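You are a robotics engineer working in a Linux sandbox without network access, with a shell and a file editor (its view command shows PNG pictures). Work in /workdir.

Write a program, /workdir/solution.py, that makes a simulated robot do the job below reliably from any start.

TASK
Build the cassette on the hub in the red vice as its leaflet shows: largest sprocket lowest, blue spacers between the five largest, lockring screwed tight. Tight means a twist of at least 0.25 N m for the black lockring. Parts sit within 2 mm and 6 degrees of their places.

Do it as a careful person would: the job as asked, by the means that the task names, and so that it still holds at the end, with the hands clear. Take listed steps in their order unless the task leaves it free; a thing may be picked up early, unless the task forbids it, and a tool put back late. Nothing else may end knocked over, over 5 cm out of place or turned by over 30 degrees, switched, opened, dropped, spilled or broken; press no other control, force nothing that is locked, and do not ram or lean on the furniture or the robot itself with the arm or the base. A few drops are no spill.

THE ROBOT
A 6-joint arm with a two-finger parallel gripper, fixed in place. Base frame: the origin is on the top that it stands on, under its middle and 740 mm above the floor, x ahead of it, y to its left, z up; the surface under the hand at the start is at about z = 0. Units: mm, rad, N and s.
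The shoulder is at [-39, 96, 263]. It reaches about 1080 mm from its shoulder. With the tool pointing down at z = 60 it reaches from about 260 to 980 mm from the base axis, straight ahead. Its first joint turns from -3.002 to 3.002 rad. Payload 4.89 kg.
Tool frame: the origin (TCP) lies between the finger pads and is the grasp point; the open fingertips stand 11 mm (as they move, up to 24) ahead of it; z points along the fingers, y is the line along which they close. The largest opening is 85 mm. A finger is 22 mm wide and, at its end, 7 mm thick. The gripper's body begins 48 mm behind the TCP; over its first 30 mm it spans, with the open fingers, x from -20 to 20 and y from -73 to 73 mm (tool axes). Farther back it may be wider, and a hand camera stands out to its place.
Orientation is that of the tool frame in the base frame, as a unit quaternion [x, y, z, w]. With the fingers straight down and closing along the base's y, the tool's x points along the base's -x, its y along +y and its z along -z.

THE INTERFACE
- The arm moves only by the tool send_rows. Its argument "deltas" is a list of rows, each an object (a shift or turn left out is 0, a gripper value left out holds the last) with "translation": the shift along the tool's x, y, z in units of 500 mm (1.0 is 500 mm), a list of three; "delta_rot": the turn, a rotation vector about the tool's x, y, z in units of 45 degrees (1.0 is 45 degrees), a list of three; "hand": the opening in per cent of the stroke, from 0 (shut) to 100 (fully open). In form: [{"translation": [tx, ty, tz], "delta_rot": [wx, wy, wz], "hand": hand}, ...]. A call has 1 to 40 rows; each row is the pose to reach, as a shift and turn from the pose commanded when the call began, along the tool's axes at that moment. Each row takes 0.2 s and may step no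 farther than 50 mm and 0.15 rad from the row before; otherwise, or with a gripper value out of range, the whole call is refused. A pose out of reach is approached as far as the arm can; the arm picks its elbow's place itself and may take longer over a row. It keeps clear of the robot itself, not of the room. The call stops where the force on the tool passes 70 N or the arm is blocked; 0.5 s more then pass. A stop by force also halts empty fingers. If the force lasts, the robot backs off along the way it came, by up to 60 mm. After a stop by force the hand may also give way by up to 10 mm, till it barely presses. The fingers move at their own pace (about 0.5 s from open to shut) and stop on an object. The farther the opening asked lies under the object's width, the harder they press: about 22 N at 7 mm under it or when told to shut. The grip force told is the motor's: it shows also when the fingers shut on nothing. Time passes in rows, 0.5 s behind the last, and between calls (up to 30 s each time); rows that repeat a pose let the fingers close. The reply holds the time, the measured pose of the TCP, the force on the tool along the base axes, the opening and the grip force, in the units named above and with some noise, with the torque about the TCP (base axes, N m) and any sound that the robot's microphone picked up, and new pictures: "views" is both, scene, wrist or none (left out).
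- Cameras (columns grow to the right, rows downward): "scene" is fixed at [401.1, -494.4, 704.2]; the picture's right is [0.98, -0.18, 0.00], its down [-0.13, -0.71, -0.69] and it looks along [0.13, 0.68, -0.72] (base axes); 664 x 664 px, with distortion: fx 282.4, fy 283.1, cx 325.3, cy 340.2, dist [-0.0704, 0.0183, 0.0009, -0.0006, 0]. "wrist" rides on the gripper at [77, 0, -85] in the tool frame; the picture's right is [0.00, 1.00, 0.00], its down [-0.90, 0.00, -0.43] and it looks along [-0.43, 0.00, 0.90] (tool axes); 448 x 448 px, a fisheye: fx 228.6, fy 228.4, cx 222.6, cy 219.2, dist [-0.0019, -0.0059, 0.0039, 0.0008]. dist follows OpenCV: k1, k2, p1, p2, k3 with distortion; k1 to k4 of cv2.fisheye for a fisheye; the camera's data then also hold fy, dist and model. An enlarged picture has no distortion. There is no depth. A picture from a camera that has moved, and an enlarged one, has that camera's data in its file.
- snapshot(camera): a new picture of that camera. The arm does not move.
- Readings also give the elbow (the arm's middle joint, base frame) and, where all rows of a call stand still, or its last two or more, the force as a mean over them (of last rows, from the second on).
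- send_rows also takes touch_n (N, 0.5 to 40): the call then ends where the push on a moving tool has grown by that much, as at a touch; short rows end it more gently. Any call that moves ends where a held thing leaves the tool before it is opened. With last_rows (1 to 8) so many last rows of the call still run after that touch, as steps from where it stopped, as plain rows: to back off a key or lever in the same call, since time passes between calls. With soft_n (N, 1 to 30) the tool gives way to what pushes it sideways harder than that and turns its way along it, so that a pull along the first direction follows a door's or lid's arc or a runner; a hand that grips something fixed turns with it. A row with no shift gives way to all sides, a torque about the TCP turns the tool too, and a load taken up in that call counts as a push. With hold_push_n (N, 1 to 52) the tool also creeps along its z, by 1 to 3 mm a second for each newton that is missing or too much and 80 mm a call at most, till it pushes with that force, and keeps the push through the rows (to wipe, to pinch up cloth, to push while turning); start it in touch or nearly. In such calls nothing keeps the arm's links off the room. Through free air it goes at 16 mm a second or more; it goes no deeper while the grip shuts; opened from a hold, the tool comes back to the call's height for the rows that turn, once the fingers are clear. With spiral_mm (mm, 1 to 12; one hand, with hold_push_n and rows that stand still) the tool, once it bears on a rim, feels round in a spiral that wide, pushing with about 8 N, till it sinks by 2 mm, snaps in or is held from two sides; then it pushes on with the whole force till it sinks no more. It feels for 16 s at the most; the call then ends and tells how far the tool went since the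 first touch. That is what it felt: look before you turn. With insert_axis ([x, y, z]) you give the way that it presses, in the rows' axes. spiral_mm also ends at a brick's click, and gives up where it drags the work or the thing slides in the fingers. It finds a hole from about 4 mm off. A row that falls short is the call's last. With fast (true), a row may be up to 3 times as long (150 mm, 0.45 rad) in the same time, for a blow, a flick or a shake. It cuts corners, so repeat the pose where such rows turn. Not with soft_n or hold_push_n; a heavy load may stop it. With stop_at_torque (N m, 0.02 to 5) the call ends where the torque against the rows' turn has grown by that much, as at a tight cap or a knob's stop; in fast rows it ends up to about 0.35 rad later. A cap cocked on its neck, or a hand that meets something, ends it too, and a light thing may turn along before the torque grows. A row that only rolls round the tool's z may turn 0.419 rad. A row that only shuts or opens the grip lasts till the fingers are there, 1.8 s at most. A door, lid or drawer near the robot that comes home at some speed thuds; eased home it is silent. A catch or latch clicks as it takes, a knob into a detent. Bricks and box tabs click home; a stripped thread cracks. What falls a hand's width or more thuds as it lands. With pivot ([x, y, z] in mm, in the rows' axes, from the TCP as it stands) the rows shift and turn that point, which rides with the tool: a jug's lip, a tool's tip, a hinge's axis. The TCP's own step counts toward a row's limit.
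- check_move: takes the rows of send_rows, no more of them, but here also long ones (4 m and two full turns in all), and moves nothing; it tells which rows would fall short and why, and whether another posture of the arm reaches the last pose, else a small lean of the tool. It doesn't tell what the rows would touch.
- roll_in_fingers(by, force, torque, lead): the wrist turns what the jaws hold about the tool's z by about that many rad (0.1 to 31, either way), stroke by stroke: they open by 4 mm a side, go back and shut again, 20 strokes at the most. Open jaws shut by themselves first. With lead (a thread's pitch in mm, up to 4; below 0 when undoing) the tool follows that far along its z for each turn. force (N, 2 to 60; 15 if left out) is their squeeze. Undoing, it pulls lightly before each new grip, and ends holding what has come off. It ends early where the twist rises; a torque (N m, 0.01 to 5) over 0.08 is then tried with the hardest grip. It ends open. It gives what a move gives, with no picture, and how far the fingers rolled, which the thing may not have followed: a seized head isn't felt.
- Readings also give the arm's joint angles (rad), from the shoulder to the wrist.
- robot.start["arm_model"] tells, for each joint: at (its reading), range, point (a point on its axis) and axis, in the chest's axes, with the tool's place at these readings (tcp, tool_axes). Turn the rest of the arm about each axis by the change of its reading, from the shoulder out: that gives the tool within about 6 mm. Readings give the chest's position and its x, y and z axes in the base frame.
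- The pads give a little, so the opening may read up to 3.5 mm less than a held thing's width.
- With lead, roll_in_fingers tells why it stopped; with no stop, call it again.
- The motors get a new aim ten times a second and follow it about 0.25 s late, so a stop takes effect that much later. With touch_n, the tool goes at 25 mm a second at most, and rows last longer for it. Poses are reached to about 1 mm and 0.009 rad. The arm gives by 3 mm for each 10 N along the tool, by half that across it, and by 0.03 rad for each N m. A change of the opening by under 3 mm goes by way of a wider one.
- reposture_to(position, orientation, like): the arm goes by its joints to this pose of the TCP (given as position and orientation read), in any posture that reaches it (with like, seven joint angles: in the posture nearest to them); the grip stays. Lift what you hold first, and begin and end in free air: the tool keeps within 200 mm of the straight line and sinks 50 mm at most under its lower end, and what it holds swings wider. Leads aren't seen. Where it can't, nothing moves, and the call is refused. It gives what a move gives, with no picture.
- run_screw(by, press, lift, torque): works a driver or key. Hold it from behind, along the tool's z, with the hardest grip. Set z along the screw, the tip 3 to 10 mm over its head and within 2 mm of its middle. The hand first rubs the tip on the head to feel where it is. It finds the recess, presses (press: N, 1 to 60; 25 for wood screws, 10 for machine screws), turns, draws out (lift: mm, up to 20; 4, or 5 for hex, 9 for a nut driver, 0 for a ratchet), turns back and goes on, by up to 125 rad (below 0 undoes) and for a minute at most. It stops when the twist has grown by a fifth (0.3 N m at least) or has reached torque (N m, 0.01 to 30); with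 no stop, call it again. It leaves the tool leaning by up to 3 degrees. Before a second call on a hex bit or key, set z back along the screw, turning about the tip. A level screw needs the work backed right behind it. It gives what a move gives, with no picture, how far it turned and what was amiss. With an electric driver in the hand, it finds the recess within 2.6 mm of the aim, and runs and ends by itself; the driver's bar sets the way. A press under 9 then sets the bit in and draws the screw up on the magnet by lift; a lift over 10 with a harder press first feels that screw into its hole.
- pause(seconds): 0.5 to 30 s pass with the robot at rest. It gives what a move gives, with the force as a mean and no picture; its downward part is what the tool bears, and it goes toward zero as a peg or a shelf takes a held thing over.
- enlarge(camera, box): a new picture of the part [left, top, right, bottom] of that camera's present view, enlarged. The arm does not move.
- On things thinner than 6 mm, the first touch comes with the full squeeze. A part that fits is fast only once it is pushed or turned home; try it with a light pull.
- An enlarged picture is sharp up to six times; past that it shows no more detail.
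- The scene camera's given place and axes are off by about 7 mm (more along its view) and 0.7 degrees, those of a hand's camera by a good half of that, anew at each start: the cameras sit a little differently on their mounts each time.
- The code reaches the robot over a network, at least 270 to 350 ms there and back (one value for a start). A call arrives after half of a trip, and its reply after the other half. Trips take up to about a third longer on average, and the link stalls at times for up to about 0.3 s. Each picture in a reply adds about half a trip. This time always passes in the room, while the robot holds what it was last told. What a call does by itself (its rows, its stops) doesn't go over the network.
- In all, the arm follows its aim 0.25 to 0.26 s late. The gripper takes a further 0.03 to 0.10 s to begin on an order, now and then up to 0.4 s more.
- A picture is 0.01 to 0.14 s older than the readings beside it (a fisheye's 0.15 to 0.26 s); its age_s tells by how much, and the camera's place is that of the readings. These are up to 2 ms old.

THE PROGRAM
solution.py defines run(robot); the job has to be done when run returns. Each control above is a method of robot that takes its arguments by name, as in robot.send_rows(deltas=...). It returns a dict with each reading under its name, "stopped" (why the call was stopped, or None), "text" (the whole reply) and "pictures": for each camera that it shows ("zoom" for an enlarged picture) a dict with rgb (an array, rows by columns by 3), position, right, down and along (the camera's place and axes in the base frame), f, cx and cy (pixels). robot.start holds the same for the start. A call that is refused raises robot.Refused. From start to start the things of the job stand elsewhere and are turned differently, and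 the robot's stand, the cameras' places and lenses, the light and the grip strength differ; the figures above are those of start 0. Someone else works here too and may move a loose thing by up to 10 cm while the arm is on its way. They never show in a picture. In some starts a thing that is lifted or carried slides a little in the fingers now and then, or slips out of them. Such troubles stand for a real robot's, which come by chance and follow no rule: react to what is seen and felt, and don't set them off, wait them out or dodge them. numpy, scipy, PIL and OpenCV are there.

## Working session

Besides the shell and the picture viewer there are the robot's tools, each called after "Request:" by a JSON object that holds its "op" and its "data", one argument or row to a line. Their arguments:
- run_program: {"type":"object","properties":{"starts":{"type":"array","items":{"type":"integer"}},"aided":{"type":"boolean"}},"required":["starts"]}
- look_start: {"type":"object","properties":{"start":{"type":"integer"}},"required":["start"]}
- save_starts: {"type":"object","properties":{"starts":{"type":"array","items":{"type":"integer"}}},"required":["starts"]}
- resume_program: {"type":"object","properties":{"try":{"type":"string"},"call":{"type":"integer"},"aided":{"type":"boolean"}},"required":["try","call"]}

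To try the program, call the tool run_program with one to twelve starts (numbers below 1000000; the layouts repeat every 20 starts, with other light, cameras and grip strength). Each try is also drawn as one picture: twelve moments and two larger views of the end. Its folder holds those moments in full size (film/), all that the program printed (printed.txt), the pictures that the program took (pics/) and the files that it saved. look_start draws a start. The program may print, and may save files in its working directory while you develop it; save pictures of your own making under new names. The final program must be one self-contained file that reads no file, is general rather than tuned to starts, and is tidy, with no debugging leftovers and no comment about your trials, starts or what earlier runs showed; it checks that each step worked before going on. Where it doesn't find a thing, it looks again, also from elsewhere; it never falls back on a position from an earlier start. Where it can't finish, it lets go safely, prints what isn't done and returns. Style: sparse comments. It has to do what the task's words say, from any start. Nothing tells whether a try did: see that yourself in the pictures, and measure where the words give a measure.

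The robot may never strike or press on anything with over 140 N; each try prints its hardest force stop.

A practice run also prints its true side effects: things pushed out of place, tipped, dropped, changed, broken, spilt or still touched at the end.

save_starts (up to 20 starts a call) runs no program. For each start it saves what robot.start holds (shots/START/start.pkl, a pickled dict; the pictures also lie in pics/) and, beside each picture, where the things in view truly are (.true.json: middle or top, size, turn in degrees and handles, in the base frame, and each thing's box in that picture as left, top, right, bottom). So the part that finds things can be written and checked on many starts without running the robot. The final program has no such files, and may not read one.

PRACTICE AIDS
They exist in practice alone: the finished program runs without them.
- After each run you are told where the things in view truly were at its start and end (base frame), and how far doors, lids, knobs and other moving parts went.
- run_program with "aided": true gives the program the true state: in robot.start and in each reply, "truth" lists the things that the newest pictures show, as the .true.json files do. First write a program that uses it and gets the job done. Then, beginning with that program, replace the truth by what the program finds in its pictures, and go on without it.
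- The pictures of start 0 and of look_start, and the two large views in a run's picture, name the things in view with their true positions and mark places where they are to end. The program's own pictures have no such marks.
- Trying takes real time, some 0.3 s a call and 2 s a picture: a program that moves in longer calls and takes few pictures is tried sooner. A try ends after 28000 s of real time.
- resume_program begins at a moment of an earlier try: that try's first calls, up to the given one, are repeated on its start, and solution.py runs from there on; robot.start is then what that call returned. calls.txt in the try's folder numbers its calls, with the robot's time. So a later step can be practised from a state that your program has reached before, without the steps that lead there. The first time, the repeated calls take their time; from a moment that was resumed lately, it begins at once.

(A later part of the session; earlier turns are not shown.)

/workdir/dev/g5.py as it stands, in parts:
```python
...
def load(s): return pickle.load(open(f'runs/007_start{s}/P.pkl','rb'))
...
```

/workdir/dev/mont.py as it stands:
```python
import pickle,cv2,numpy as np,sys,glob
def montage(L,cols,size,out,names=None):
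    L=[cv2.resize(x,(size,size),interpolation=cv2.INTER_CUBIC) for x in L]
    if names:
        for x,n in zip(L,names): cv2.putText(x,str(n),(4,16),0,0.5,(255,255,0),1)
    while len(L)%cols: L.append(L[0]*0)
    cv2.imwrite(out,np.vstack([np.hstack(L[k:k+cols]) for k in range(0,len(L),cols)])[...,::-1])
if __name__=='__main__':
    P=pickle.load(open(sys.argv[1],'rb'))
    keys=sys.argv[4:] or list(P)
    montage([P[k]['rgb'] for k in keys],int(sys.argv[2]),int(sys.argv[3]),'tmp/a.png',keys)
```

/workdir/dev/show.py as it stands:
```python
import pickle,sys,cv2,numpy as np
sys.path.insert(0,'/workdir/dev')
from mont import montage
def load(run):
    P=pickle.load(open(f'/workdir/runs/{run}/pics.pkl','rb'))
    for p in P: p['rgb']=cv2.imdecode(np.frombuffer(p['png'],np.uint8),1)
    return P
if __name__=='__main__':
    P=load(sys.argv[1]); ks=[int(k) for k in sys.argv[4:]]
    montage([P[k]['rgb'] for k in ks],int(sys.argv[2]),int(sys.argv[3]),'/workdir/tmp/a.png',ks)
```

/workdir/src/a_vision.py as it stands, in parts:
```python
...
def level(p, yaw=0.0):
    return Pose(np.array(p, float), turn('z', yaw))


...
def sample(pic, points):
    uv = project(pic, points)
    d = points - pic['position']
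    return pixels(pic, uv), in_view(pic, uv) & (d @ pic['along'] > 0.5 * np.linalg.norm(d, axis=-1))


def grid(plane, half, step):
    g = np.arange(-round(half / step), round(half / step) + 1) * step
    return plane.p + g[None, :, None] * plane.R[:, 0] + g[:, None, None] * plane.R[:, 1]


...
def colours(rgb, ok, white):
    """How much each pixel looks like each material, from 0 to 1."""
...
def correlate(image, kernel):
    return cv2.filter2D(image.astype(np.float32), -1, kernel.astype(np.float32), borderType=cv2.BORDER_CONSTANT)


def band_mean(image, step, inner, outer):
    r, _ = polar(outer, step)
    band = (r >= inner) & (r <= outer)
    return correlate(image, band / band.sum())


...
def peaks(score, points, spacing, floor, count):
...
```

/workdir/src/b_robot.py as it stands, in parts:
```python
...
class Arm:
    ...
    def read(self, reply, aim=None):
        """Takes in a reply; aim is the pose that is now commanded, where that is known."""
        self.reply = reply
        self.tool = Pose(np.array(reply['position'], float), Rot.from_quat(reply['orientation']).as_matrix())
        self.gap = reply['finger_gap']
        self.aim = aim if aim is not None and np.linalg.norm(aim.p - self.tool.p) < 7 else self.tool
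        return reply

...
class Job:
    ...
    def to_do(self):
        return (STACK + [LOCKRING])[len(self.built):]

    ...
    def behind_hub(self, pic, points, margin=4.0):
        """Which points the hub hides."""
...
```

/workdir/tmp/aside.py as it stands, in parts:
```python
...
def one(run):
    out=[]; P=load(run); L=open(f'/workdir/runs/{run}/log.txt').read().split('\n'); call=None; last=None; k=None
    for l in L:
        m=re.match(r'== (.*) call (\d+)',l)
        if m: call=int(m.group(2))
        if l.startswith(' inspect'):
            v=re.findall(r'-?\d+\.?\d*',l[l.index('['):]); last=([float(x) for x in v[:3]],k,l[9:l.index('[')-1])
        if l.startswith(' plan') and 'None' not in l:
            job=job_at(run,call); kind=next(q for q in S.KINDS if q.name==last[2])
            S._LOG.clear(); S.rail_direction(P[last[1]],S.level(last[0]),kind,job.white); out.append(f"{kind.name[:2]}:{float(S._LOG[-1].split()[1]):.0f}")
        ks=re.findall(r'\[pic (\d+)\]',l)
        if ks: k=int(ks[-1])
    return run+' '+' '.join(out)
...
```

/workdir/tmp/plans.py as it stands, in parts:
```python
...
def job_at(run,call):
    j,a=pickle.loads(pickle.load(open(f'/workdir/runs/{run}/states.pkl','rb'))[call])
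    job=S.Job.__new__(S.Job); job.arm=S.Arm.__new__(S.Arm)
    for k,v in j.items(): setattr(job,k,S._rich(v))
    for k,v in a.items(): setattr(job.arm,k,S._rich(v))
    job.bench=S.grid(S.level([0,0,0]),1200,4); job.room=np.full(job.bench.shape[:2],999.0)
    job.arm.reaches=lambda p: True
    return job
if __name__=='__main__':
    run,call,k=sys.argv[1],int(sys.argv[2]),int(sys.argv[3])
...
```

Request:
{"op": "run_program", "data": {
  "starts": [2,5,6,9,12,16,17,19]
}}

```text
start 2: the program ran to its end; ended at 285 s after 88 calls; force stops 0; side effects: none; picture: runs/036_start2/film.png
truly, at the start (base frame, mm): eighteen-tooth sprocket middle [249.0, 405.0, 15.0], turned 45.0 degrees; sprocket spacer middle [383.0, 676.0, 15.0], turned 18.0 degrees; seventeen-tooth sprocket middle [174.0, 479.0, 15.0], turned 45.0 degrees; sprocket spacer middle [509.0, 565.0, 15.0], turned 18.0 degrees; sixteen-tooth sprocket middle [101.0, 551.0, 15.0], turned 45.0 degrees; sprocket spacer middle [486.0, 636.0, 15.0], turned 18.0 degrees; fifteen-tooth sprocket middle [319.0, 476.0, 15.0], turned 45.0 degrees; sprocket spacer middle [462.0, 707.0, 15.0], turned 18.0 degrees; fourteen-tooth sprocket middle [245.0, 550.0, 15.0], turned 45.0 degrees; thirteen-tooth sprocket middle [171.0, 622.0, 16.0], turned 45.0 degrees; twelve-tooth sprocket middle [425.0, 547.0, 16.0], turned 18.0 degrees; black lockring middle [324.0, 764.0, 7.0], turned 107.0 degrees; sprocket rest middle [210.0, 514.0, 7.0], turned 45.0 degrees; spacer rest middle [445.0, 623.0, 7.0], turned 18.0 degrees; gear ring middle [15.0, 380.0, 15.0], turned 45.0 degrees; planet cage middle [79.0, 316.0, 14.0], turned 45.0 degrees
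truly, at the end (base frame, mm): eighteen-tooth sprocket middle [238.0, 393.0, 13.0], turned 45.0 degrees; sprocket spacer middle [383.0, 676.0, 15.0], turned 18.0 degrees; seventeen-tooth sprocket middle [175.0, 479.0, 15.0], turned 45.0 degrees; sprocket spacer middle [509.0, 565.0, 15.0], turned 18.0 degrees; sixteen-tooth sprocket middle [101.0, 551.0, 15.0], turned 45.0 degrees; sprocket spacer middle [486.0, 636.0, 15.0], turned 18.0 degrees; fifteen-tooth sprocket middle [319.0, 476.0, 15.0], turned 45.0 degrees; sprocket spacer middle [462.0, 707.0, 15.0], turned 18.0 degrees; fourteen-tooth sprocket middle [245.0, 550.0, 15.0], turned 45.0 degrees; thirteen-tooth sprocket middle [171.0, 622.0, 16.0], turned 45.0 degrees; twelve-tooth sprocket middle [425.0, 547.0, 16.0], turned 18.0 degrees; black lockring middle [324.0, 764.0, 7.0], turned 107.0 degrees; sprocket rest middle [210.0, 514.0, 7.0], turned 45.0 degrees; gear ring middle [15.0, 380.0, 15.0], turned 45.0 degrees; ball ring middle [-49.0, 444.0, 8.0], turned 45.0 degrees; planet cage middle [79.0, 316.0, 14.0], turned 45.0 degrees
Trying the 18-tooth sprocket again: it slipped out.
Stopped: the 18-tooth sprocket was not found. Not fitted: 18-tooth sprocket, spacer, 17-tooth sprocket, spacer, 16-tooth sprocket, spacer, 15-tooth sprocket, spacer, 14-tooth sprocket, 13-tooth sprocket, 12-tooth sprocket, lockring

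start 5: the program ran to its end; ended at 503 s after 225 calls; force stops 0; side effects: none; picture: runs/036_start5/film.png
truly, at the start (base frame, mm): eighteen-tooth sprocket middle [338.0, 154.0, 15.0], turned -2.0 degrees; sprocket spacer middle [727.0, 274.0, 15.0], turned -35.0 degrees; seventeen-tooth sprocket middle [342.0, 259.0, 15.0], turned -2.0 degrees; sprocket spacer middle [714.0, 106.0, 15.0], turned -35.0 degrees; sixteen-tooth sprocket middle [345.0, 362.0, 15.0], turned -2.0 degrees; sprocket spacer middle [757.0, 168.0, 15.0], turned -35.0 degrees; fifteen-tooth sprocket middle [438.0, 151.0, 15.0], turned -2.0 degrees; sprocket spacer middle [800.0, 229.0, 15.0], turned -35.0 degrees; fourteen-tooth sprocket middle [441.0, 256.0, 15.0], turned -2.0 degrees; thirteen-tooth sprocket middle [445.0, 359.0, 16.0], turned -2.0 degrees; twelve-tooth sprocket middle [650.0, 163.0, 16.0], turned -35.0 degrees; black lockring middle [685.0, 399.0, 7.0], turned 33.0 degrees
truly, at the end (base frame, mm): eighteen-tooth sprocket middle [550.0, 258.0, 119.0], turned 0.0 degrees; sprocket spacer middle [742.0, 264.0, 14.0], turned -37.0 degrees; seventeen-tooth sprocket middle [550.0, 258.0, 124.0], turned -1.0 degrees; sixteen-tooth sprocket middle [325.0, 364.0, 12.0], turned -2.0 degrees; sprocket spacer middle [782.0, 151.0, 9.0], turned -37.0 degrees; fifteen-tooth sprocket middle [438.0, 152.0, 15.0], turned -2.0 degrees; sprocket spacer middle [550.0, 258.0, 126.0], turned -66.0 degrees; fourteen-tooth sprocket middle [441.0, 257.0, 15.0], turned -2.0 degrees; thirteen-tooth sprocket middle [445.0, 360.0, 16.0], turned -2.0 degrees; twelve-tooth sprocket middle [650.0, 163.0, 16.0], turned -35.0 degrees; black lockring middle [685.0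, 399.0, 7.0], turned 33.0 degrees; spacer rest middle [722.0, 192.0, 7.0], turned -35.0 degrees; valve core box middle [885.0, 173.0, 12.0], turned -5.0 degrees; puncture kit middle [890.0, 73.0, 11.0], turned 86.0 degrees; sprocket rest middle [391.0, 258.0, 7.0], turned -2.0 degrees; chain box middle [880.0, -52.0, 14.0], turned 93.0 degrees
Trying the 18-tooth sprocket again: it slipped out.
Trying the spacer again: it slipped out.
Trying the spacer again: it slipped out.
Trying the 16-tooth sprocket again: it slipped out.
Stopped: the 16-tooth sprocket was not found. Not fitted: 16-tooth sprocket, spacer, 15-tooth sprocket, spacer, 14-tooth sprocket, 13-tooth sprocket, 12-tooth sprocket, lockring

start 6: the program ran to its end; ended at 1609 s after 558 calls; force stops 0; side effects: none; picture: runs/036_start6/film.png
truly, at the start (base frame, mm): eighteen-tooth sprocket middle [471.0, 91.0, 15.0], turned 13.0 degrees; sprocket spacer middle [674.0, 180.0, 15.0], turned 17.0 degrees; seventeen-tooth sprocket middle [448.0, 194.0, 15.0], turned 13.0 degrees; sprocket spacer middle [798.0, 67.0, 15.0], turned 17.0 degrees; sixteen-tooth sprocket middle [426.0, 294.0, 15.0], turned 13.0 degrees; sprocket spacer middle [776.0, 139.0, 15.0], turned 17.0 degrees; fifteen-tooth sprocket middle [569.0, 113.0, 15.0], turned 13.0 degrees; sprocket spacer middle [753.0, 210.0, 15.0], turned 17.0 degrees; fourteen-tooth sprocket middle [546.0, 215.0, 15.0], turned 13.0 degrees; thirteen-tooth sprocket middle [523.0, 316.0, 16.0], turned 13.0 degrees; twelve-tooth sprocket middle [714.0, 51.0, 16.0], turned 17.0 degrees; black lockring middle [790.0, 313.0, 7.0], turned -19.0 degrees; leaflet middle [74.0, 542.0, 133.0], turned 0.0 degrees
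truly, at the end (base frame, mm): eighteen-tooth sprocket middle [650.0, 258.0, 119.0], turned 0.0 degrees; seventeen-tooth sprocket middle [650.0, 257.0, 124.0], turned 0.0 degrees; sixteen-tooth sprocket middle [649.0, 258.0, 129.0], turned 0.0 degrees; fifteen-tooth sprocket middle [649.0, 258.0, 133.0], turned 0.0 degrees; fourteen-tooth sprocket middle [649.0, 258.0, 138.0], turned -3.0 degrees; thirteen-tooth sprocket middle [649.0, 258.0, 142.0], turned -3.0 degrees; twelve-tooth sprocket middle [649.0, 258.0, 147.0], turned -3.0 degrees; black lockring middle [648.0, 258.0, 156.0], turned 37.0 degrees; spacer rest middle [735.0, 126.0, 7.0], turned 17.0 degrees; sprocket rest middle [497.0, 205.0, 7.0], turned 13.0 degrees; leaflet middle [634.0, 521.0, 133.0], turned 2.0 degrees; valve core box middle [984.0, 173.0, 12.0], turned -5.0 degrees; gear ring middle [279.0, 258.0, 15.0], turned 0.0 degrees; ball ring middle [279.0, 348.0, 8.0], turned 0.0 degrees; planet cage middle [279.0, 168.0, 14.0], turned 0.0 degrees; puncture kit middle [989.0, 73.0, 11.0], turned 86.0 degrees
Trying the spacer again: it slipped out.
Trying the 17-tooth sprocket again: it slipped out.
Trying the spacer again: it slipped out.
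Trying the spacer again: the fingers did not get hold of it.
Trying the spacer again: the fingers did not get hold of it.
Trying the spacer again: the fingers did not get hold of it.
Trying the 14-tooth sprocket again: it slipped out.
Trying the 13-tooth sprocket again: it slipped out.
Trying the lockring again: it slipped out.
Trying the lockring again: it is not on the thread.
Stopped: the lockring did not come tight. Not fitted: lockring

start 9: the program ran to its end; ended at 280 s after 87 calls; force stops 0; side effects: none; picture: runs/036_start9/film.png
truly, at the start (base frame, mm): eighteen-tooth sprocket middle [278.0, 225.0, 15.0], turned -23.0 degrees; sprocket spacer middle [670.0, 267.0, 15.0], turned 9.0 degrees; seventeen-tooth sprocket middle [319.0, 322.0, 15.0], turned -23.0 degrees; sprocket spacer middle [776.0, 137.0, 15.0], turned 9.0 degrees; sixteen-tooth sprocket middle [359.0, 417.0, 15.0], turned -23.0 degrees; sprocket spacer middle [764.0, 211.0, 15.0], turned 9.0 degrees; fifteen-tooth sprocket middle [370.0, 186.0, 15.0], turned -23.0 degrees; sprocket spacer middle [753.0, 285.0, 15.0], turned 9.0 degrees; fourteen-tooth sprocket middle [411.0, 283.0, 15.0], turned -23.0 degrees; thirteen-tooth sprocket middle [451.0, 377.0, 16.0], turned -23.0 degrees; twelve-tooth sprocket middle [690.0, 134.0, 16.0], turned 9.0 degrees; black lockring middle [688.0, 447.0, 7.0], turned 16.0 degrees
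truly, at the end (base frame, mm): eighteen-tooth sprocket middle [263.0, 233.0, 13.0], turned -27.0 degrees; sprocket spacer middle [670.0, 267.0, 15.0], turned 9.0 degrees; seventeen-tooth sprocket middle [319.0, 322.0, 15.0], turned -23.0 degrees; sprocket spacer middle [776.0, 137.0, 15.0], turned 9.0 degrees; sixteen-tooth sprocket middle [359.0, 417.0, 15.0], turned -23.0 degrees; sprocket spacer middle [764.0, 211.0, 15.0], turned 9.0 degrees; fifteen-tooth sprocket middle [370.0, 186.0, 15.0], turned -23.0 degrees; sprocket spacer middle [753.0, 285.0, 15.0], turned 9.0 degrees; fourteen-tooth sprocket middle [411.0, 283.0, 15.0], turned -23.0 degrees; thirteen-tooth sprocket middle [451.0, 377.0, 16.0], turned -23.0 degrees; twelve-tooth sprocket middle [690.0, 134.0, 16.0], turned 9.0 degrees; black lockring middle [688.0, 447.0, 7.0], turned 16.0 degrees; sprocket rest middle [365.0, 302.0, 7.0], turned -23.0 degrees; ball ring middle [180.0, 398.0, 8.0], turned 0.0 degrees; gear ring middle [180.0, 308.0, 15.0], turned 0.0 degrees; planet cage middle [180.0, 218.0, 14.0], turned 0.0 degrees
Trying the 18-tooth sprocket again: it slipped out.
Stopped: the 18-tooth sprocket was not found. Not fitted: 18-tooth sprocket, spacer, 17-tooth sprocket, spacer, 16-tooth sprocket, spacer, 15-tooth sprocket, spacer, 14-tooth sprocket, 13-tooth sprocket, 12-tooth sprocket, lockring

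start 12: the program ran to its end; ended at 886 s after 416 calls; force stops 0; side effects: none; picture: runs/036_start12/film.png
truly, at the start (base frame, mm): eighteen-tooth sprocket middle [282.0, 416.0, 15.0], turned 56.0 degrees; sprocket spacer middle [400.0, 680.0, 15.0], turned 32.0 degrees; seventeen-tooth sprocket middle [195.0, 475.0, 15.0], turned 56.0 degrees; sprocket spacer middle [549.0, 603.0, 15.0], turned 32.0 degrees; sixteen-tooth sprocket middle [109.0, 533.0, 15.0], turned 56.0 degrees; sprocket spacer middle [509.0, 666.0, 15.0], turned 32.0 degrees; fifteen-tooth sprocket middle [338.0, 499.0, 15.0], turned 56.0 degrees; sprocket spacer middle [469.0, 730.0, 15.0], turned 32.0 degrees; fourteen-tooth sprocket middle [251.0, 558.0, 15.0], turned 56.0 degrees; thirteen-tooth sprocket middle [165.0, 616.0, 16.0], turned 56.0 degrees; twelve-tooth sprocket middle [472.0, 566.0, 16.0], turned 32.0 degrees; black lockring middle [352.0, 751.0, 7.0], turned 70.0 degrees; sprocket rest middle [223.0, 517.0, 7.0], turned 56.0 degrees; spacer rest middle [473.0, 644.0, 7.0], turned 32.0 degrees; planet cage middle [79.0, 316.0, 14.0], turned 45.0 degrees
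truly, at the end (base frame, mm): eighteen-tooth sprocket middle [277.0, 642.0, 119.0], turned 46.0 degrees; seventeen-tooth sprocket middle [277.0, 642.0, 124.0], turned 45.0 degrees; sixteen-tooth sprocket middle [277.0, 642.0, 129.0], turned 45.0 degrees; fifteen-tooth sprocket middle [277.0, 642.0, 134.0], turned 45.0 degrees; fourteen-tooth sprocket middle [277.0, 642.0, 139.0], turned 45.0 degrees; thirteen-tooth sprocket middle [277.0, 642.0, 142.0], turned 45.0 degrees; twelve-tooth sprocket middle [277.0, 642.0, 147.0], turned 45.0 degrees; black lockring middle [277.0, 642.0, 150.0], turned -103.0 degrees; sprocket rest middle [223.0, 517.0, 7.0], turned 56.0 degrees; spacer rest middle [473.0, 644.0, 7.0], turned 33.0 degrees; leaflet middle [61.0, 829.0, 133.0], turned 43.0 degrees; valve core box middle [574.0, 819.0, 12.0], turned 40.0 degrees; gear ring middle [15.0, 380.0, 15.0], turned 45.0 degrees; ball ring middle [-49.0, 444.0, 8.0], turned 45.0 degrees; planet cage middle [79.0, 316.0, 14.0], turned 45.0 degrees; puncture kit middle [648.0, 751.0, 11.0], turned 131.0 degrees
Trying the spacer again: it slipped out.
Trying the 17-tooth sprocket again: it slipped out.
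Trying the spacer again: it slipped out.
Trying the 13-tooth sprocket again: it slipped out.
Trying the 12-tooth sprocket again: it slipped out.
Trying the 12-tooth sprocket again: it has moved.
The cassette is built and its lockring is tight.

start 16: the program ran to its end; ended at 1194 s after 567 calls; force stops 0; side effects: none; picture: runs/036_start16/film.png
truly, at the start (base frame, mm): eighteen-tooth sprocket middle [281.0, 399.0, 15.0], turned 64.0 degrees; sprocket spacer middle [351.0, 703.0, 15.0], turned 52.0 degrees; seventeen-tooth sprocket middle [186.0, 445.0, 15.0], turned 64.0 degrees; sprocket spacer middle [517.0, 681.0, 15.0], turned 52.0 degrees; sixteen-tooth sprocket middle [94.0, 490.0, 15.0], turned 64.0 degrees; sprocket spacer middle [458.0, 727.0, 15.0], turned 52.0 degrees; fifteen-tooth sprocket middle [324.0, 489.0, 15.0], turned 64.0 degrees; sprocket spacer middle [399.0, 773.0, 15.0], turned 52.0 degrees; fourteen-tooth sprocket middle [230.0, 535.0, 15.0], turned 64.0 degrees; thirteen-tooth sprocket middle [137.0, 580.0, 16.0], turned 64.0 degrees; twelve-tooth sprocket middle [457.0, 620.0, 16.0], turned 52.0 degrees; black lockring middle [276.0, 778.0, 7.0], turned 63.0 degrees; sprocket rest middle [208.0, 490.0, 7.0], turned 64.0 degrees
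truly, at the end (base frame, mm): eighteen-tooth sprocket middle [277.0, 642.0, 119.0], turned 45.0 degrees; seventeen-tooth sprocket middle [277.0, 642.0, 124.0], turned 45.0 degrees; sixteen-tooth sprocket middle [277.0, 641.0, 129.0], turned 45.0 degrees; fifteen-tooth sprocket middle [276.0, 642.0, 134.0], turned 46.0 degrees; fourteen-tooth sprocket middle [276.0, 642.0, 139.0], turned 45.0 degrees; thirteen-tooth sprocket middle [276.0, 642.0, 142.0], turned 45.0 degrees; twelve-tooth sprocket middle [277.0, 641.0, 147.0], turned 44.0 degrees; black lockring middle [277.0, 642.0, 150.0], turned -66.0 degrees; sprocket rest middle [208.0, 490.0, 7.0], turned 64.0 degrees; spacer rest middle [435.0, 693.0, 7.0], turned 53.0 degrees; leaflet middle [105.0, 878.0, 133.0], turned 46.0 degrees; valve core box middle [574.0, 819.0, 12.0], turned 40.0 degrees; gear ring middle [15.0, 380.0, 15.0], turned 45.0 degrees; ball ring middle [-49.0, 444.0, 8.0], turned 45.0 degrees; planet cage middle [79.0, 316.0, 14.0], turned 45.0 degrees; puncture kit middle [648.0, 751.0, 11.0], turned 131.0 degrees
Trying the 17-tooth sprocket again: it slipped out.
Trying the 17-tooth sprocket again: the fingers did not get hold of it.
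Trying the spacer again: it slipped out.
Trying the 16-tooth sprocket again: it slipped out.
Trying the spacer again: it slipped out.
Trying the 15-tooth sprocket again: it slipped out.
Trying the spacer again: the fingers did not get hold of it.
Trying the spacer again: the fingers did not get hold of it.
Trying the spacer again: the fingers did not get hold of it.
Trying the spacer again: the fingers did not get hold of it.
Trying the spacer again: the fingers did not get hold of it.
Trying the spacer again: it slipped out.
Trying the spacer again: it slipped out.
Trying the 14-tooth sprocket again: it slipped out.
Trying the 13-tooth sprocket again: it slipped out.
Trying the 12-tooth sprocket again: it slipped out.
The cassette is built and its lockring is tight.

start 17: the program ran to its end; ended at 332 s after 139 calls; force stops 0; side effects: none; picture: runs/036_start17/film.png
truly, at the start (base frame, mm): eighteen-tooth sprocket middle [393.0, 109.0, 15.0], turned 10.0 degrees; sprocket spacer middle [737.0, 225.0, 16.0], turned -19.0 degrees; seventeen-tooth sprocket middle [374.0, 213.0, 15.0], turned 10.0 degrees; sprocket spacer middle [770.0, 60.0, 16.0], turned -19.0 degrees; sixteen-tooth sprocket middle [356.0, 314.0, 15.0], turned 10.0 degrees; sprocket spacer middle [794.0, 131.0, 16.0], turned -19.0 degrees; fifteen-tooth sprocket middle [491.0, 127.0, 15.0], turned 10.0 degrees; sprocket spacer middle [819.0, 202.0, 16.0], turned -19.0 degrees; fourteen-tooth sprocket middle [473.0, 231.0, 15.0], turned 10.0 degrees; thirteen-tooth sprocket middle [454.0, 332.0, 16.0], turned 10.0 degrees; twelve-tooth sprocket middle [693.0, 98.0, 16.0], turned -19.0 degrees; black lockring middle [811.0, 368.0, 7.0], turned -30.0 degrees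; ball ring middle [230.0, 348.0, 8.0], turned 0.0 degrees; gear ring middle [230.0, 258.0, 15.0], turned 0.0 degrees; leaflet middle [517.0, 543.0, 133.0], turned -1.0 degrees; large ball cage middle [135.0, 383.0, 3.0], turned 0.0 degrees
truly, at the end (base frame, mm): eighteen-tooth sprocket middle [600.0, 258.0, 119.0], turned 0.0 degrees; sprocket spacer middle [737.0, 225.0, 16.0], turned -19.0 degrees; seventeen-tooth sprocket middle [344.0, 208.0, 10.0], turned 10.0 degrees; sprocket spacer middle [750.0, 66.0, 13.0], turned -18.0 degrees; sixteen-tooth sprocket middle [356.0, 314.0, 15.0], turned 10.0 degrees; sprocket spacer middle [600.0, 258.0, 122.0], turned -43.0 degrees; fifteen-tooth sprocket middle [492.0, 127.0, 15.0], turned 10.0 degrees; sprocket spacer middle [819.0, 202.0, 16.0], turned -19.0 degrees; fourteen-tooth sprocket middle [473.0, 231.0, 15.0], turned 10.0 degrees; thirteen-tooth sprocket middle [454.0, 332.0, 16.0], turned 10.0 degrees; twelve-tooth sprocket middle [693.0, 98.0, 16.0], turned -19.0 degrees; black lockring middle [811.0, 368.0, 7.0], turned -30.0 degrees; sprocket rest middle [423.0, 222.0, 7.0], turned 10.0 degrees; planet cage middle [230.0, 168.0, 14.0], turned 0.0 degrees; spacer rest middle [754.0, 145.0, 7.0], turned -19.0 degrees; gear ring middle [230.0, 258.0, 15.0], turned 0.0 degrees
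Trying the spacer again: it slipped out.
Trying the 17-tooth sprocket again: it slipped out.
Stopped: the 17-tooth sprocket was not found. Not fitted: 17-tooth sprocket, spacer, 16-tooth sprocket, spacer, 15-tooth sprocket, spacer, 14-tooth sprocket, 13-tooth sprocket, 12-tooth sprocket, lockring

start 19: the program ran to its end; ended at 1026 s after 488 calls; force stops 0; side effects: none; picture: runs/036_start19/film.png
truly, at the start (base frame, mm): eighteen-tooth sprocket middle [178.0, 416.0, 15.0], turned 31.0 degrees; sprocket spacer middle [382.0, 666.0, 15.0], turned 65.0 degrees; seventeen-tooth sprocket middle [123.0, 505.0, 15.0], turned 31.0 degrees; sprocket spacer middle [550.0, 680.0, 15.0], turned 65.0 degrees; sixteen-tooth sprocket middle [70.0, 593.0, 15.0], turned 31.0 degrees; sprocket spacer middle [482.0, 713.0, 15.0], turned 65.0 degrees; fifteen-tooth sprocket middle [263.0, 468.0, 15.0], turned 31.0 degrees; sprocket spacer middle [414.0, 745.0, 15.0], turned 65.0 degrees; fourteen-tooth sprocket middle [209.0, 557.0, 15.0], turned 31.0 degrees; thirteen-tooth sprocket middle [155.0, 645.0, 16.0], turned 31.0 degrees; twelve-tooth sprocket middle [504.0, 608.0, 16.0], turned 65.0 degrees; black lockring middle [310.0, 870.0, 7.0], turned 57.0 degrees
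truly, at the end (base frame, mm): eighteen-tooth sprocket middle [276.0, 642.0, 119.0], turned 45.0 degrees; seventeen-tooth sprocket middle [277.0, 642.0, 124.0], turned 45.0 degrees; sixteen-tooth sprocket middle [277.0, 642.0, 129.0], turned 45.0 degrees; fifteen-tooth sprocket middle [277.0, 642.0, 134.0], turned 45.0 degrees; fourteen-tooth sprocket middle [277.0, 642.0, 139.0], turned 45.0 degrees; thirteen-tooth sprocket middle [277.0, 642.0, 142.0], turned 45.0 degrees; twelve-tooth sprocket middle [277.0, 642.0, 147.0], turned 45.0 degrees; black lockring middle [277.0, 642.0, 150.0], turned -148.0 degrees; sprocket rest middle [167.0, 532.0, 7.0], turned 31.0 degrees; spacer rest middle [463.0, 675.0, 7.0], turned 65.0 degrees; leaflet middle [117.0, 883.0, 133.0], turned 45.0 degrees; valve core box middle [574.0, 819.0, 12.0], turned 40.0 degrees; gear ring middle [15.0, 380.0, 15.0], turned 45.0 degrees; ball ring middle [-49.0, 444.0, 8.0], turned 45.0 degrees; planet cage middle [79.0, 316.0, 14.0], turned 45.0 degrees; puncture kit middle [648.0, 751.0, 11.0], turned 131.0 degrees
Trying the spacer again: it slipped out.
Trying the 17-tooth sprocket again: it slipped out.
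Trying the spacer again: it slipped out.
Trying the spacer again: the arm was stopped.
Trying the 15-tooth sprocket again: it slipped out.
Trying the 14-tooth sprocket again: it slipped out.
Trying the 14-tooth sprocket again: it has moved.
Trying the 13-tooth sprocket again: it slipped out.
Trying the 12-tooth sprocket again: it slipped out.
The cassette is built and its lockring is tight.
```

```bash
cd /workdir; awk '/^== lockring/{f=1} f' runs/036_start6/log.txt | cut -c1-165 | head -48; awk '/SABOTAGE/{f=1} f' runs/036_start2/log.txt | cut -c1-110 | head -8
```

```text
== lockring call 431 t 810.5 [pic 119]
 inspect lockring [790.33 312.57  14.53] 8.3 1.5 0.74
 plan 350.0 0 rails None merit 10.51 clear 31.26 [pic 120]
 again [790.05 313.07  13.25] 8.6 1.6 0.73
 down [ 0.47  0.05 -0.2 ] True
 gripped 40.6 40.8 19.9 [-0.36  0.02 14.65] [0.4, -0.2, 0.3]
   stopped: stopped in row 9: the held thing left the tool; the commande [654.9 260.5 206.3] [0.0, 0.2, 0.7]
   SOUND ['heard: thud']
MISHAP it slipped out [pic 121]
 inspect lockring [637.67 257.88 166.21] 3.8 30.6 0.37 [pic 122]
 inspect lockring [652.91 250.74 157.88] 0.5 25.9 0.37 [pic 123]
 inspect lockring [648.25 265.93 155.03] 11.9 21.4 0.41
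== lockring call 451 t 871.2 [pic 124]
 inspect lockring [282.17 344.45  17.4 ] 14.9 22.7 0.37 [pic 125] [pic 126]
seen [('lo', [(762, 364), (286, 340)])] [pic 127] [pic 128]
seen [('lo', [(764, 364), (286, 340)])] [pic 129]
 inspect lockring [765.02 367.88   9.12] -0.4 1.3 0.78
 plan 30.0 0 rails None merit 9.64 clear 20.88 [pic 130]
 again [765.28 368.13   7.89] -0.4 1.7 0.69
 down [0.23 0.56 0.64] True
 gripped 39.9 40.8 17.4 [-0.27 -0.5  14.7 ] [-0.1, -0.2, -0.1]
 shut -0.9 22.9 [pic 131]
 in hand [-0.37  0.05 15.76] moved [-0.1   0.05  1.06] tilt 0.7 dyaw 0.7 0.7 39.9 [pic 132]
 in hand [-0.4   0.03 15.91] moved [-0.04 -0.02  0.15] tilt 0.6 dyaw -0.1 0.67 39.9
 off [ 1.16 -0.17 15.14] -0.4 0.6
 lowered: top -1.72 lowest -1.72 xy [ 0.19 -0.11] [-0.7, 0.5, -0.6]
 felt: top -5.02 lowest -5.02 xy [-0.59 -1.81] [2.9, -2.5, 7.5] [pic 133]
 ring [-0.73 -1.73  8.53] 1.6 0.68
== roll call 482 t 964.5
 rolled 10.0 5 None [650.2 256.9 172.1] 60.2 [pic 134]
 ring [ 1.38 -1.2   8.32] 1.3 0.68
== roll call 486 t 1008.5
 rolled 10.0 5 None [649.7 258.5 172.1] 59.6 [pic 135]
 ring [-0.47  1.77  8.82] 1.8 0.71
== roll call 490 t 1052.1
 rolled 10.0 5 None [648.  256.7 173.1] 60.0 [pic 136]
 ring [-1.13 -2.16  8.44] 1.6 0.7
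== roll call 494 t 1095.7
 rolled 10.0 4 None [649.8 257.4 173.2] 59.8 [pic 137]
 ring [1.62 2.05 8.86] 1.8 0.73
== roll call 498 t 1137.5
 rolled 10.0 5 None [648.8 257.9 172.5] 58.7 [pic 138]
 ring [-3.06 -1.27  8.66] 1.8 0.67
MISHAP it is not on the thread [pic 139]
 inspect lockring [646.44 256.64 156.19] 7.1 1.2 0.76
== lockring call 503 t 1188.4
 plan 350.0 0 rails None merit -8.22 clear 20.0 [pic 140]
 again [646.5  256.83 156.16] 6.9 1.3 0.71
SABOTAGE 0 14.62
MISHAP it slipped out
== 18-tooth sprocket call 50 t 96.7 [pic 15]
 inspect 18-tooth sprocket [175.21 479.99   0.22] -256.5 28.1 0.47 [pic 16] [pic 17]
seen [('18', [(175, 475), (253, 549)]), ('sp', [(508, 563), (382, 674), (485, 634), (462, 705)]), ('17', [(175
seen [('18', [(175, 475), (251, 543)]), ('sp', [(462, 706), (509, 564), (485, 635), (383, 674)]), ('17', [(175
 inspect 18-tooth sprocket [174.96 479.42   0.02] -256.4 27.6 0.48 [pic 21]
 inspect 18-tooth sprocket [249.39 556.83   8.45] 27.6 29.8 0.21 [pic 22] [pic 23]
```

```bash
cd /workdir && python3 dev/show.py 036_start6 3 330 119 120 133 129 130 131
```

```text
(no output)
```

View /workdir/tmp/a.png

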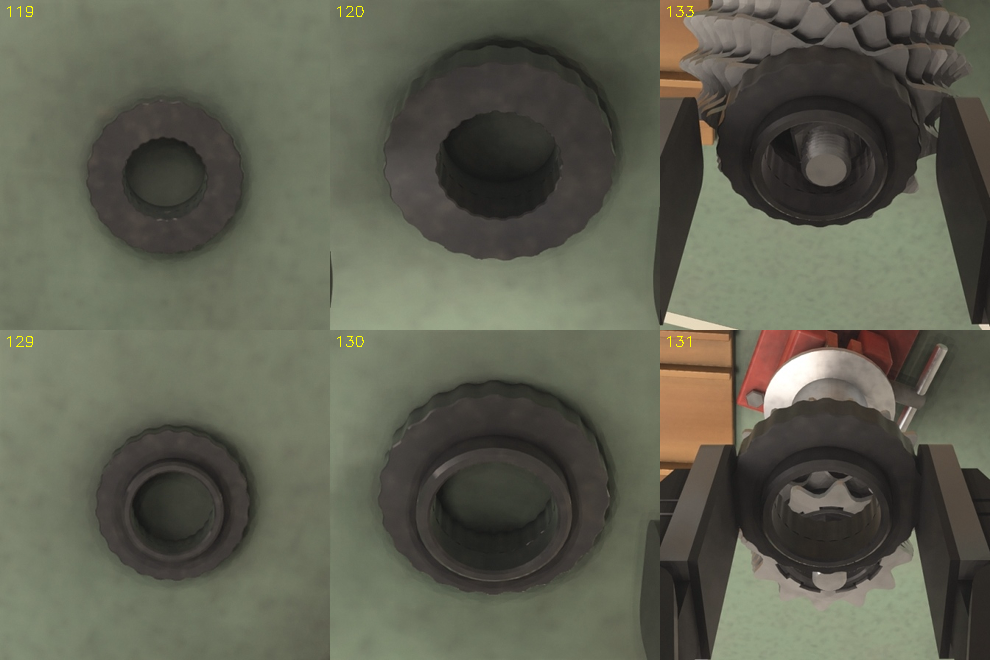

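```bash
cd /workdir; cat > tmp/surv.py <<'E'
import sys,re,glob,time; sys.path.insert(0,'/workdir/tmp')
from plans import *
from multiprocessing import Pool
import cv2
CASES=[('036_start2',(238,393)),('036_start5',(325,364)),('036_start9',(263,233)),('036_start17',(344,208))]
def teeth2(image,step,kind,scale,ang):
    n=int(kind.radius*max(scale,1)/step); y,x=np.mgrid[-n:n+1,-n:n+1]*step
    z=(x+1j*y)*np.exp(-1j*ang); z=z.real/scale+1j*z.imag; r,t=abs(z),np.angle(z)
    band=np.clip(2-abs(r-kind.radius+2.5),0,1); band/=band.sum()
    wave=band*np.exp(1j*kind.teeth*t); wave-=band*wave.sum()
    power=(S.correlate(image,wave.real)**2+S.correlate(image,wave.imag)**2).sum(-1)
    spread=S.correlate((image**2).sum(-1),band)-(S.correlate(image,band)**2).sum(-1)
    return np.sqrt(2*power/(spread.clip(0)+0.15))
def one(c):
    run,true=c; L=open(f'/workdir/runs/{run}/log.txt').read(); tail=L[L.rindex('== '):]
    call=int(re.search(r'call (\d+)',tail).group(1)); job=job_at(run,call); kind=job.to_do[0]; P=load(run)
    ks=[]
    lines=tail.split('\n')
    for a,b in zip(lines,lines[1:]):
        if b.startswith('seen'): ks+= [int(k) for k in re.findall(r'\[pic (\d+)\]',a)][-2:]
    points=S.grid(S.level(job.hub.p*[1,1,0]+16*S.UP),470,1); near=np.linalg.norm(points[...,:2]-true,axis=-1)<8; out=[]
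    for k in ks[:8]:
        rgb,ok=S.sample(P[k],points); ok&=~job.behind_hub(P[k],points)
        if not ok[near].all(): continue
        maps=S.colours(rgb,ok,job.white); gr=(S.band_mean(maps['bench']+maps['wood']-0.3*ok,1,30,60)>0)*ok
        im=np.sqrt(rgb+4); t=time.time()
        s0=teeth2(im,1,kind,1,0)*gr
        s1=np.max([teeth2(im,1,kind,sc,a) for sc in (0.8,0.9,1.12) for a in np.arange(4)*math.pi/4],0)*gr
        t=time.time()-t
        g=maps['grey']; blob=(S.band_mean(g,1,19,kind.radius-5)-S.band_mean(g,1,0,11)-S.band_mean(g,1,kind.radius+6,kind.radius+12))*gr
        far=np.linalg.norm(points[...,:2]-true,axis=-1)>25
        rank=lambda s:len(S.peaks(s*far,points,20,s[near].max(),20))
        out.append(f"  {k}: plain {s0[near].max():.2f}/{s0[far].max():.2f} squashed {s1[near].max():.2f}/{s1[far].max():.2f} blob {blob[near].max():.2f}/{blob[far].max():.2f} rank {rank(blob)} t{t:.0f}")
    return run+'\n'+'\n'.join(out)
if __name__=='__main__':
    with Pool(4) as p:
        for o in p.map(one,CASES): print(o)
E
OMP_NUM_THREADS=1 python3 tmp/surv.py
```

```text
036_start2
  16: plain 0.24/0.58 squashed 0.34/0.54 blob 0.84/0.98 rank 1 t16
  17: plain 0.23/0.59 squashed 0.32/0.54 blob 0.65/0.98 rank 2 t15
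  19: plain 0.23/0.58 squashed 0.39/0.56 blob 0.70/0.97 rank 3 t16
  22: plain 0.27/0.58 squashed 0.32/0.53 blob 0.81/0.98 rank 3 t15
  25: plain 0.25/0.60 squashed 0.39/0.55 blob 0.80/0.98 rank 3 t11
036_start5
  48: plain 0.30/0.61 squashed 0.49/0.58 blob 0.77/0.95 rank 2 t20
  50: plain 0.30/0.62 squashed 0.36/0.60 blob 0.58/0.99 rank 2 t20
  53: plain 0.29/0.60 squashed 0.53/0.59 blob 0.78/0.93 rank 2 t18
  54: plain 0.28/0.54 squashed 0.53/0.56 blob 0.78/0.92 rank 1 t13
  56: plain 0.31/0.63 squashed 0.41/0.59 blob 0.69/0.98 rank 2 t8
036_start9
  17: plain 0.36/0.57 squashed 0.53/0.52 blob 0.74/0.96 rank 3 t16
  19: plain 0.27/0.55 squashed 0.40/0.58 blob 0.60/0.93 rank 3 t16
  22: plain 0.36/0.59 squashed 0.62/0.53 blob 0.76/0.96 rank 3 t16
  25: plain 0.34/0.59 squashed 0.39/0.57 blob 0.67/0.95 rank 3 t16
036_start17
  28: plain 0.21/0.50 squashed 0.40/0.49 blob 0.72/0.90 rank 2 t14
  29: plain 0.21/0.47 squashed 0.44/0.48 blob 0.77/0.84 rank 2 t13
  31: plain 0.12/0.50 squashed 0.34/0.51 blob 0.75/0.96 rank 2 t16
  34: plain 0.19/0.49 squashed 0.37/0.51 blob 0.74/0.92 rank 3 t13
  37: plain 0.18/0.51 squashed 0.54/0.53 blob 0.79/0.96 rank 2 t12
```

```bash
cd /workdir && ls && cat build.sh && wc -l src/*
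```

```text
build.sh
dev
pics
runs
shots
solution.py
src
start0
tmp
#!/bin/bash
cd /workdir
if [ "$1" = debug ]; then cat src/a_vision.py src/b_robot.py src/z_debug.py $2 > solution.py
else cat src/a_vision.py src/b_robot.py | grep -v '#D$' | sed 's/#F //' > solution.py; fi
python3 -c "import ast;ast.parse(open('/workdir/solution.py').read())"
  474 src/a_vision.py
  699 src/b_robot.py
   57 src/z_debug.py
 1230 total
```

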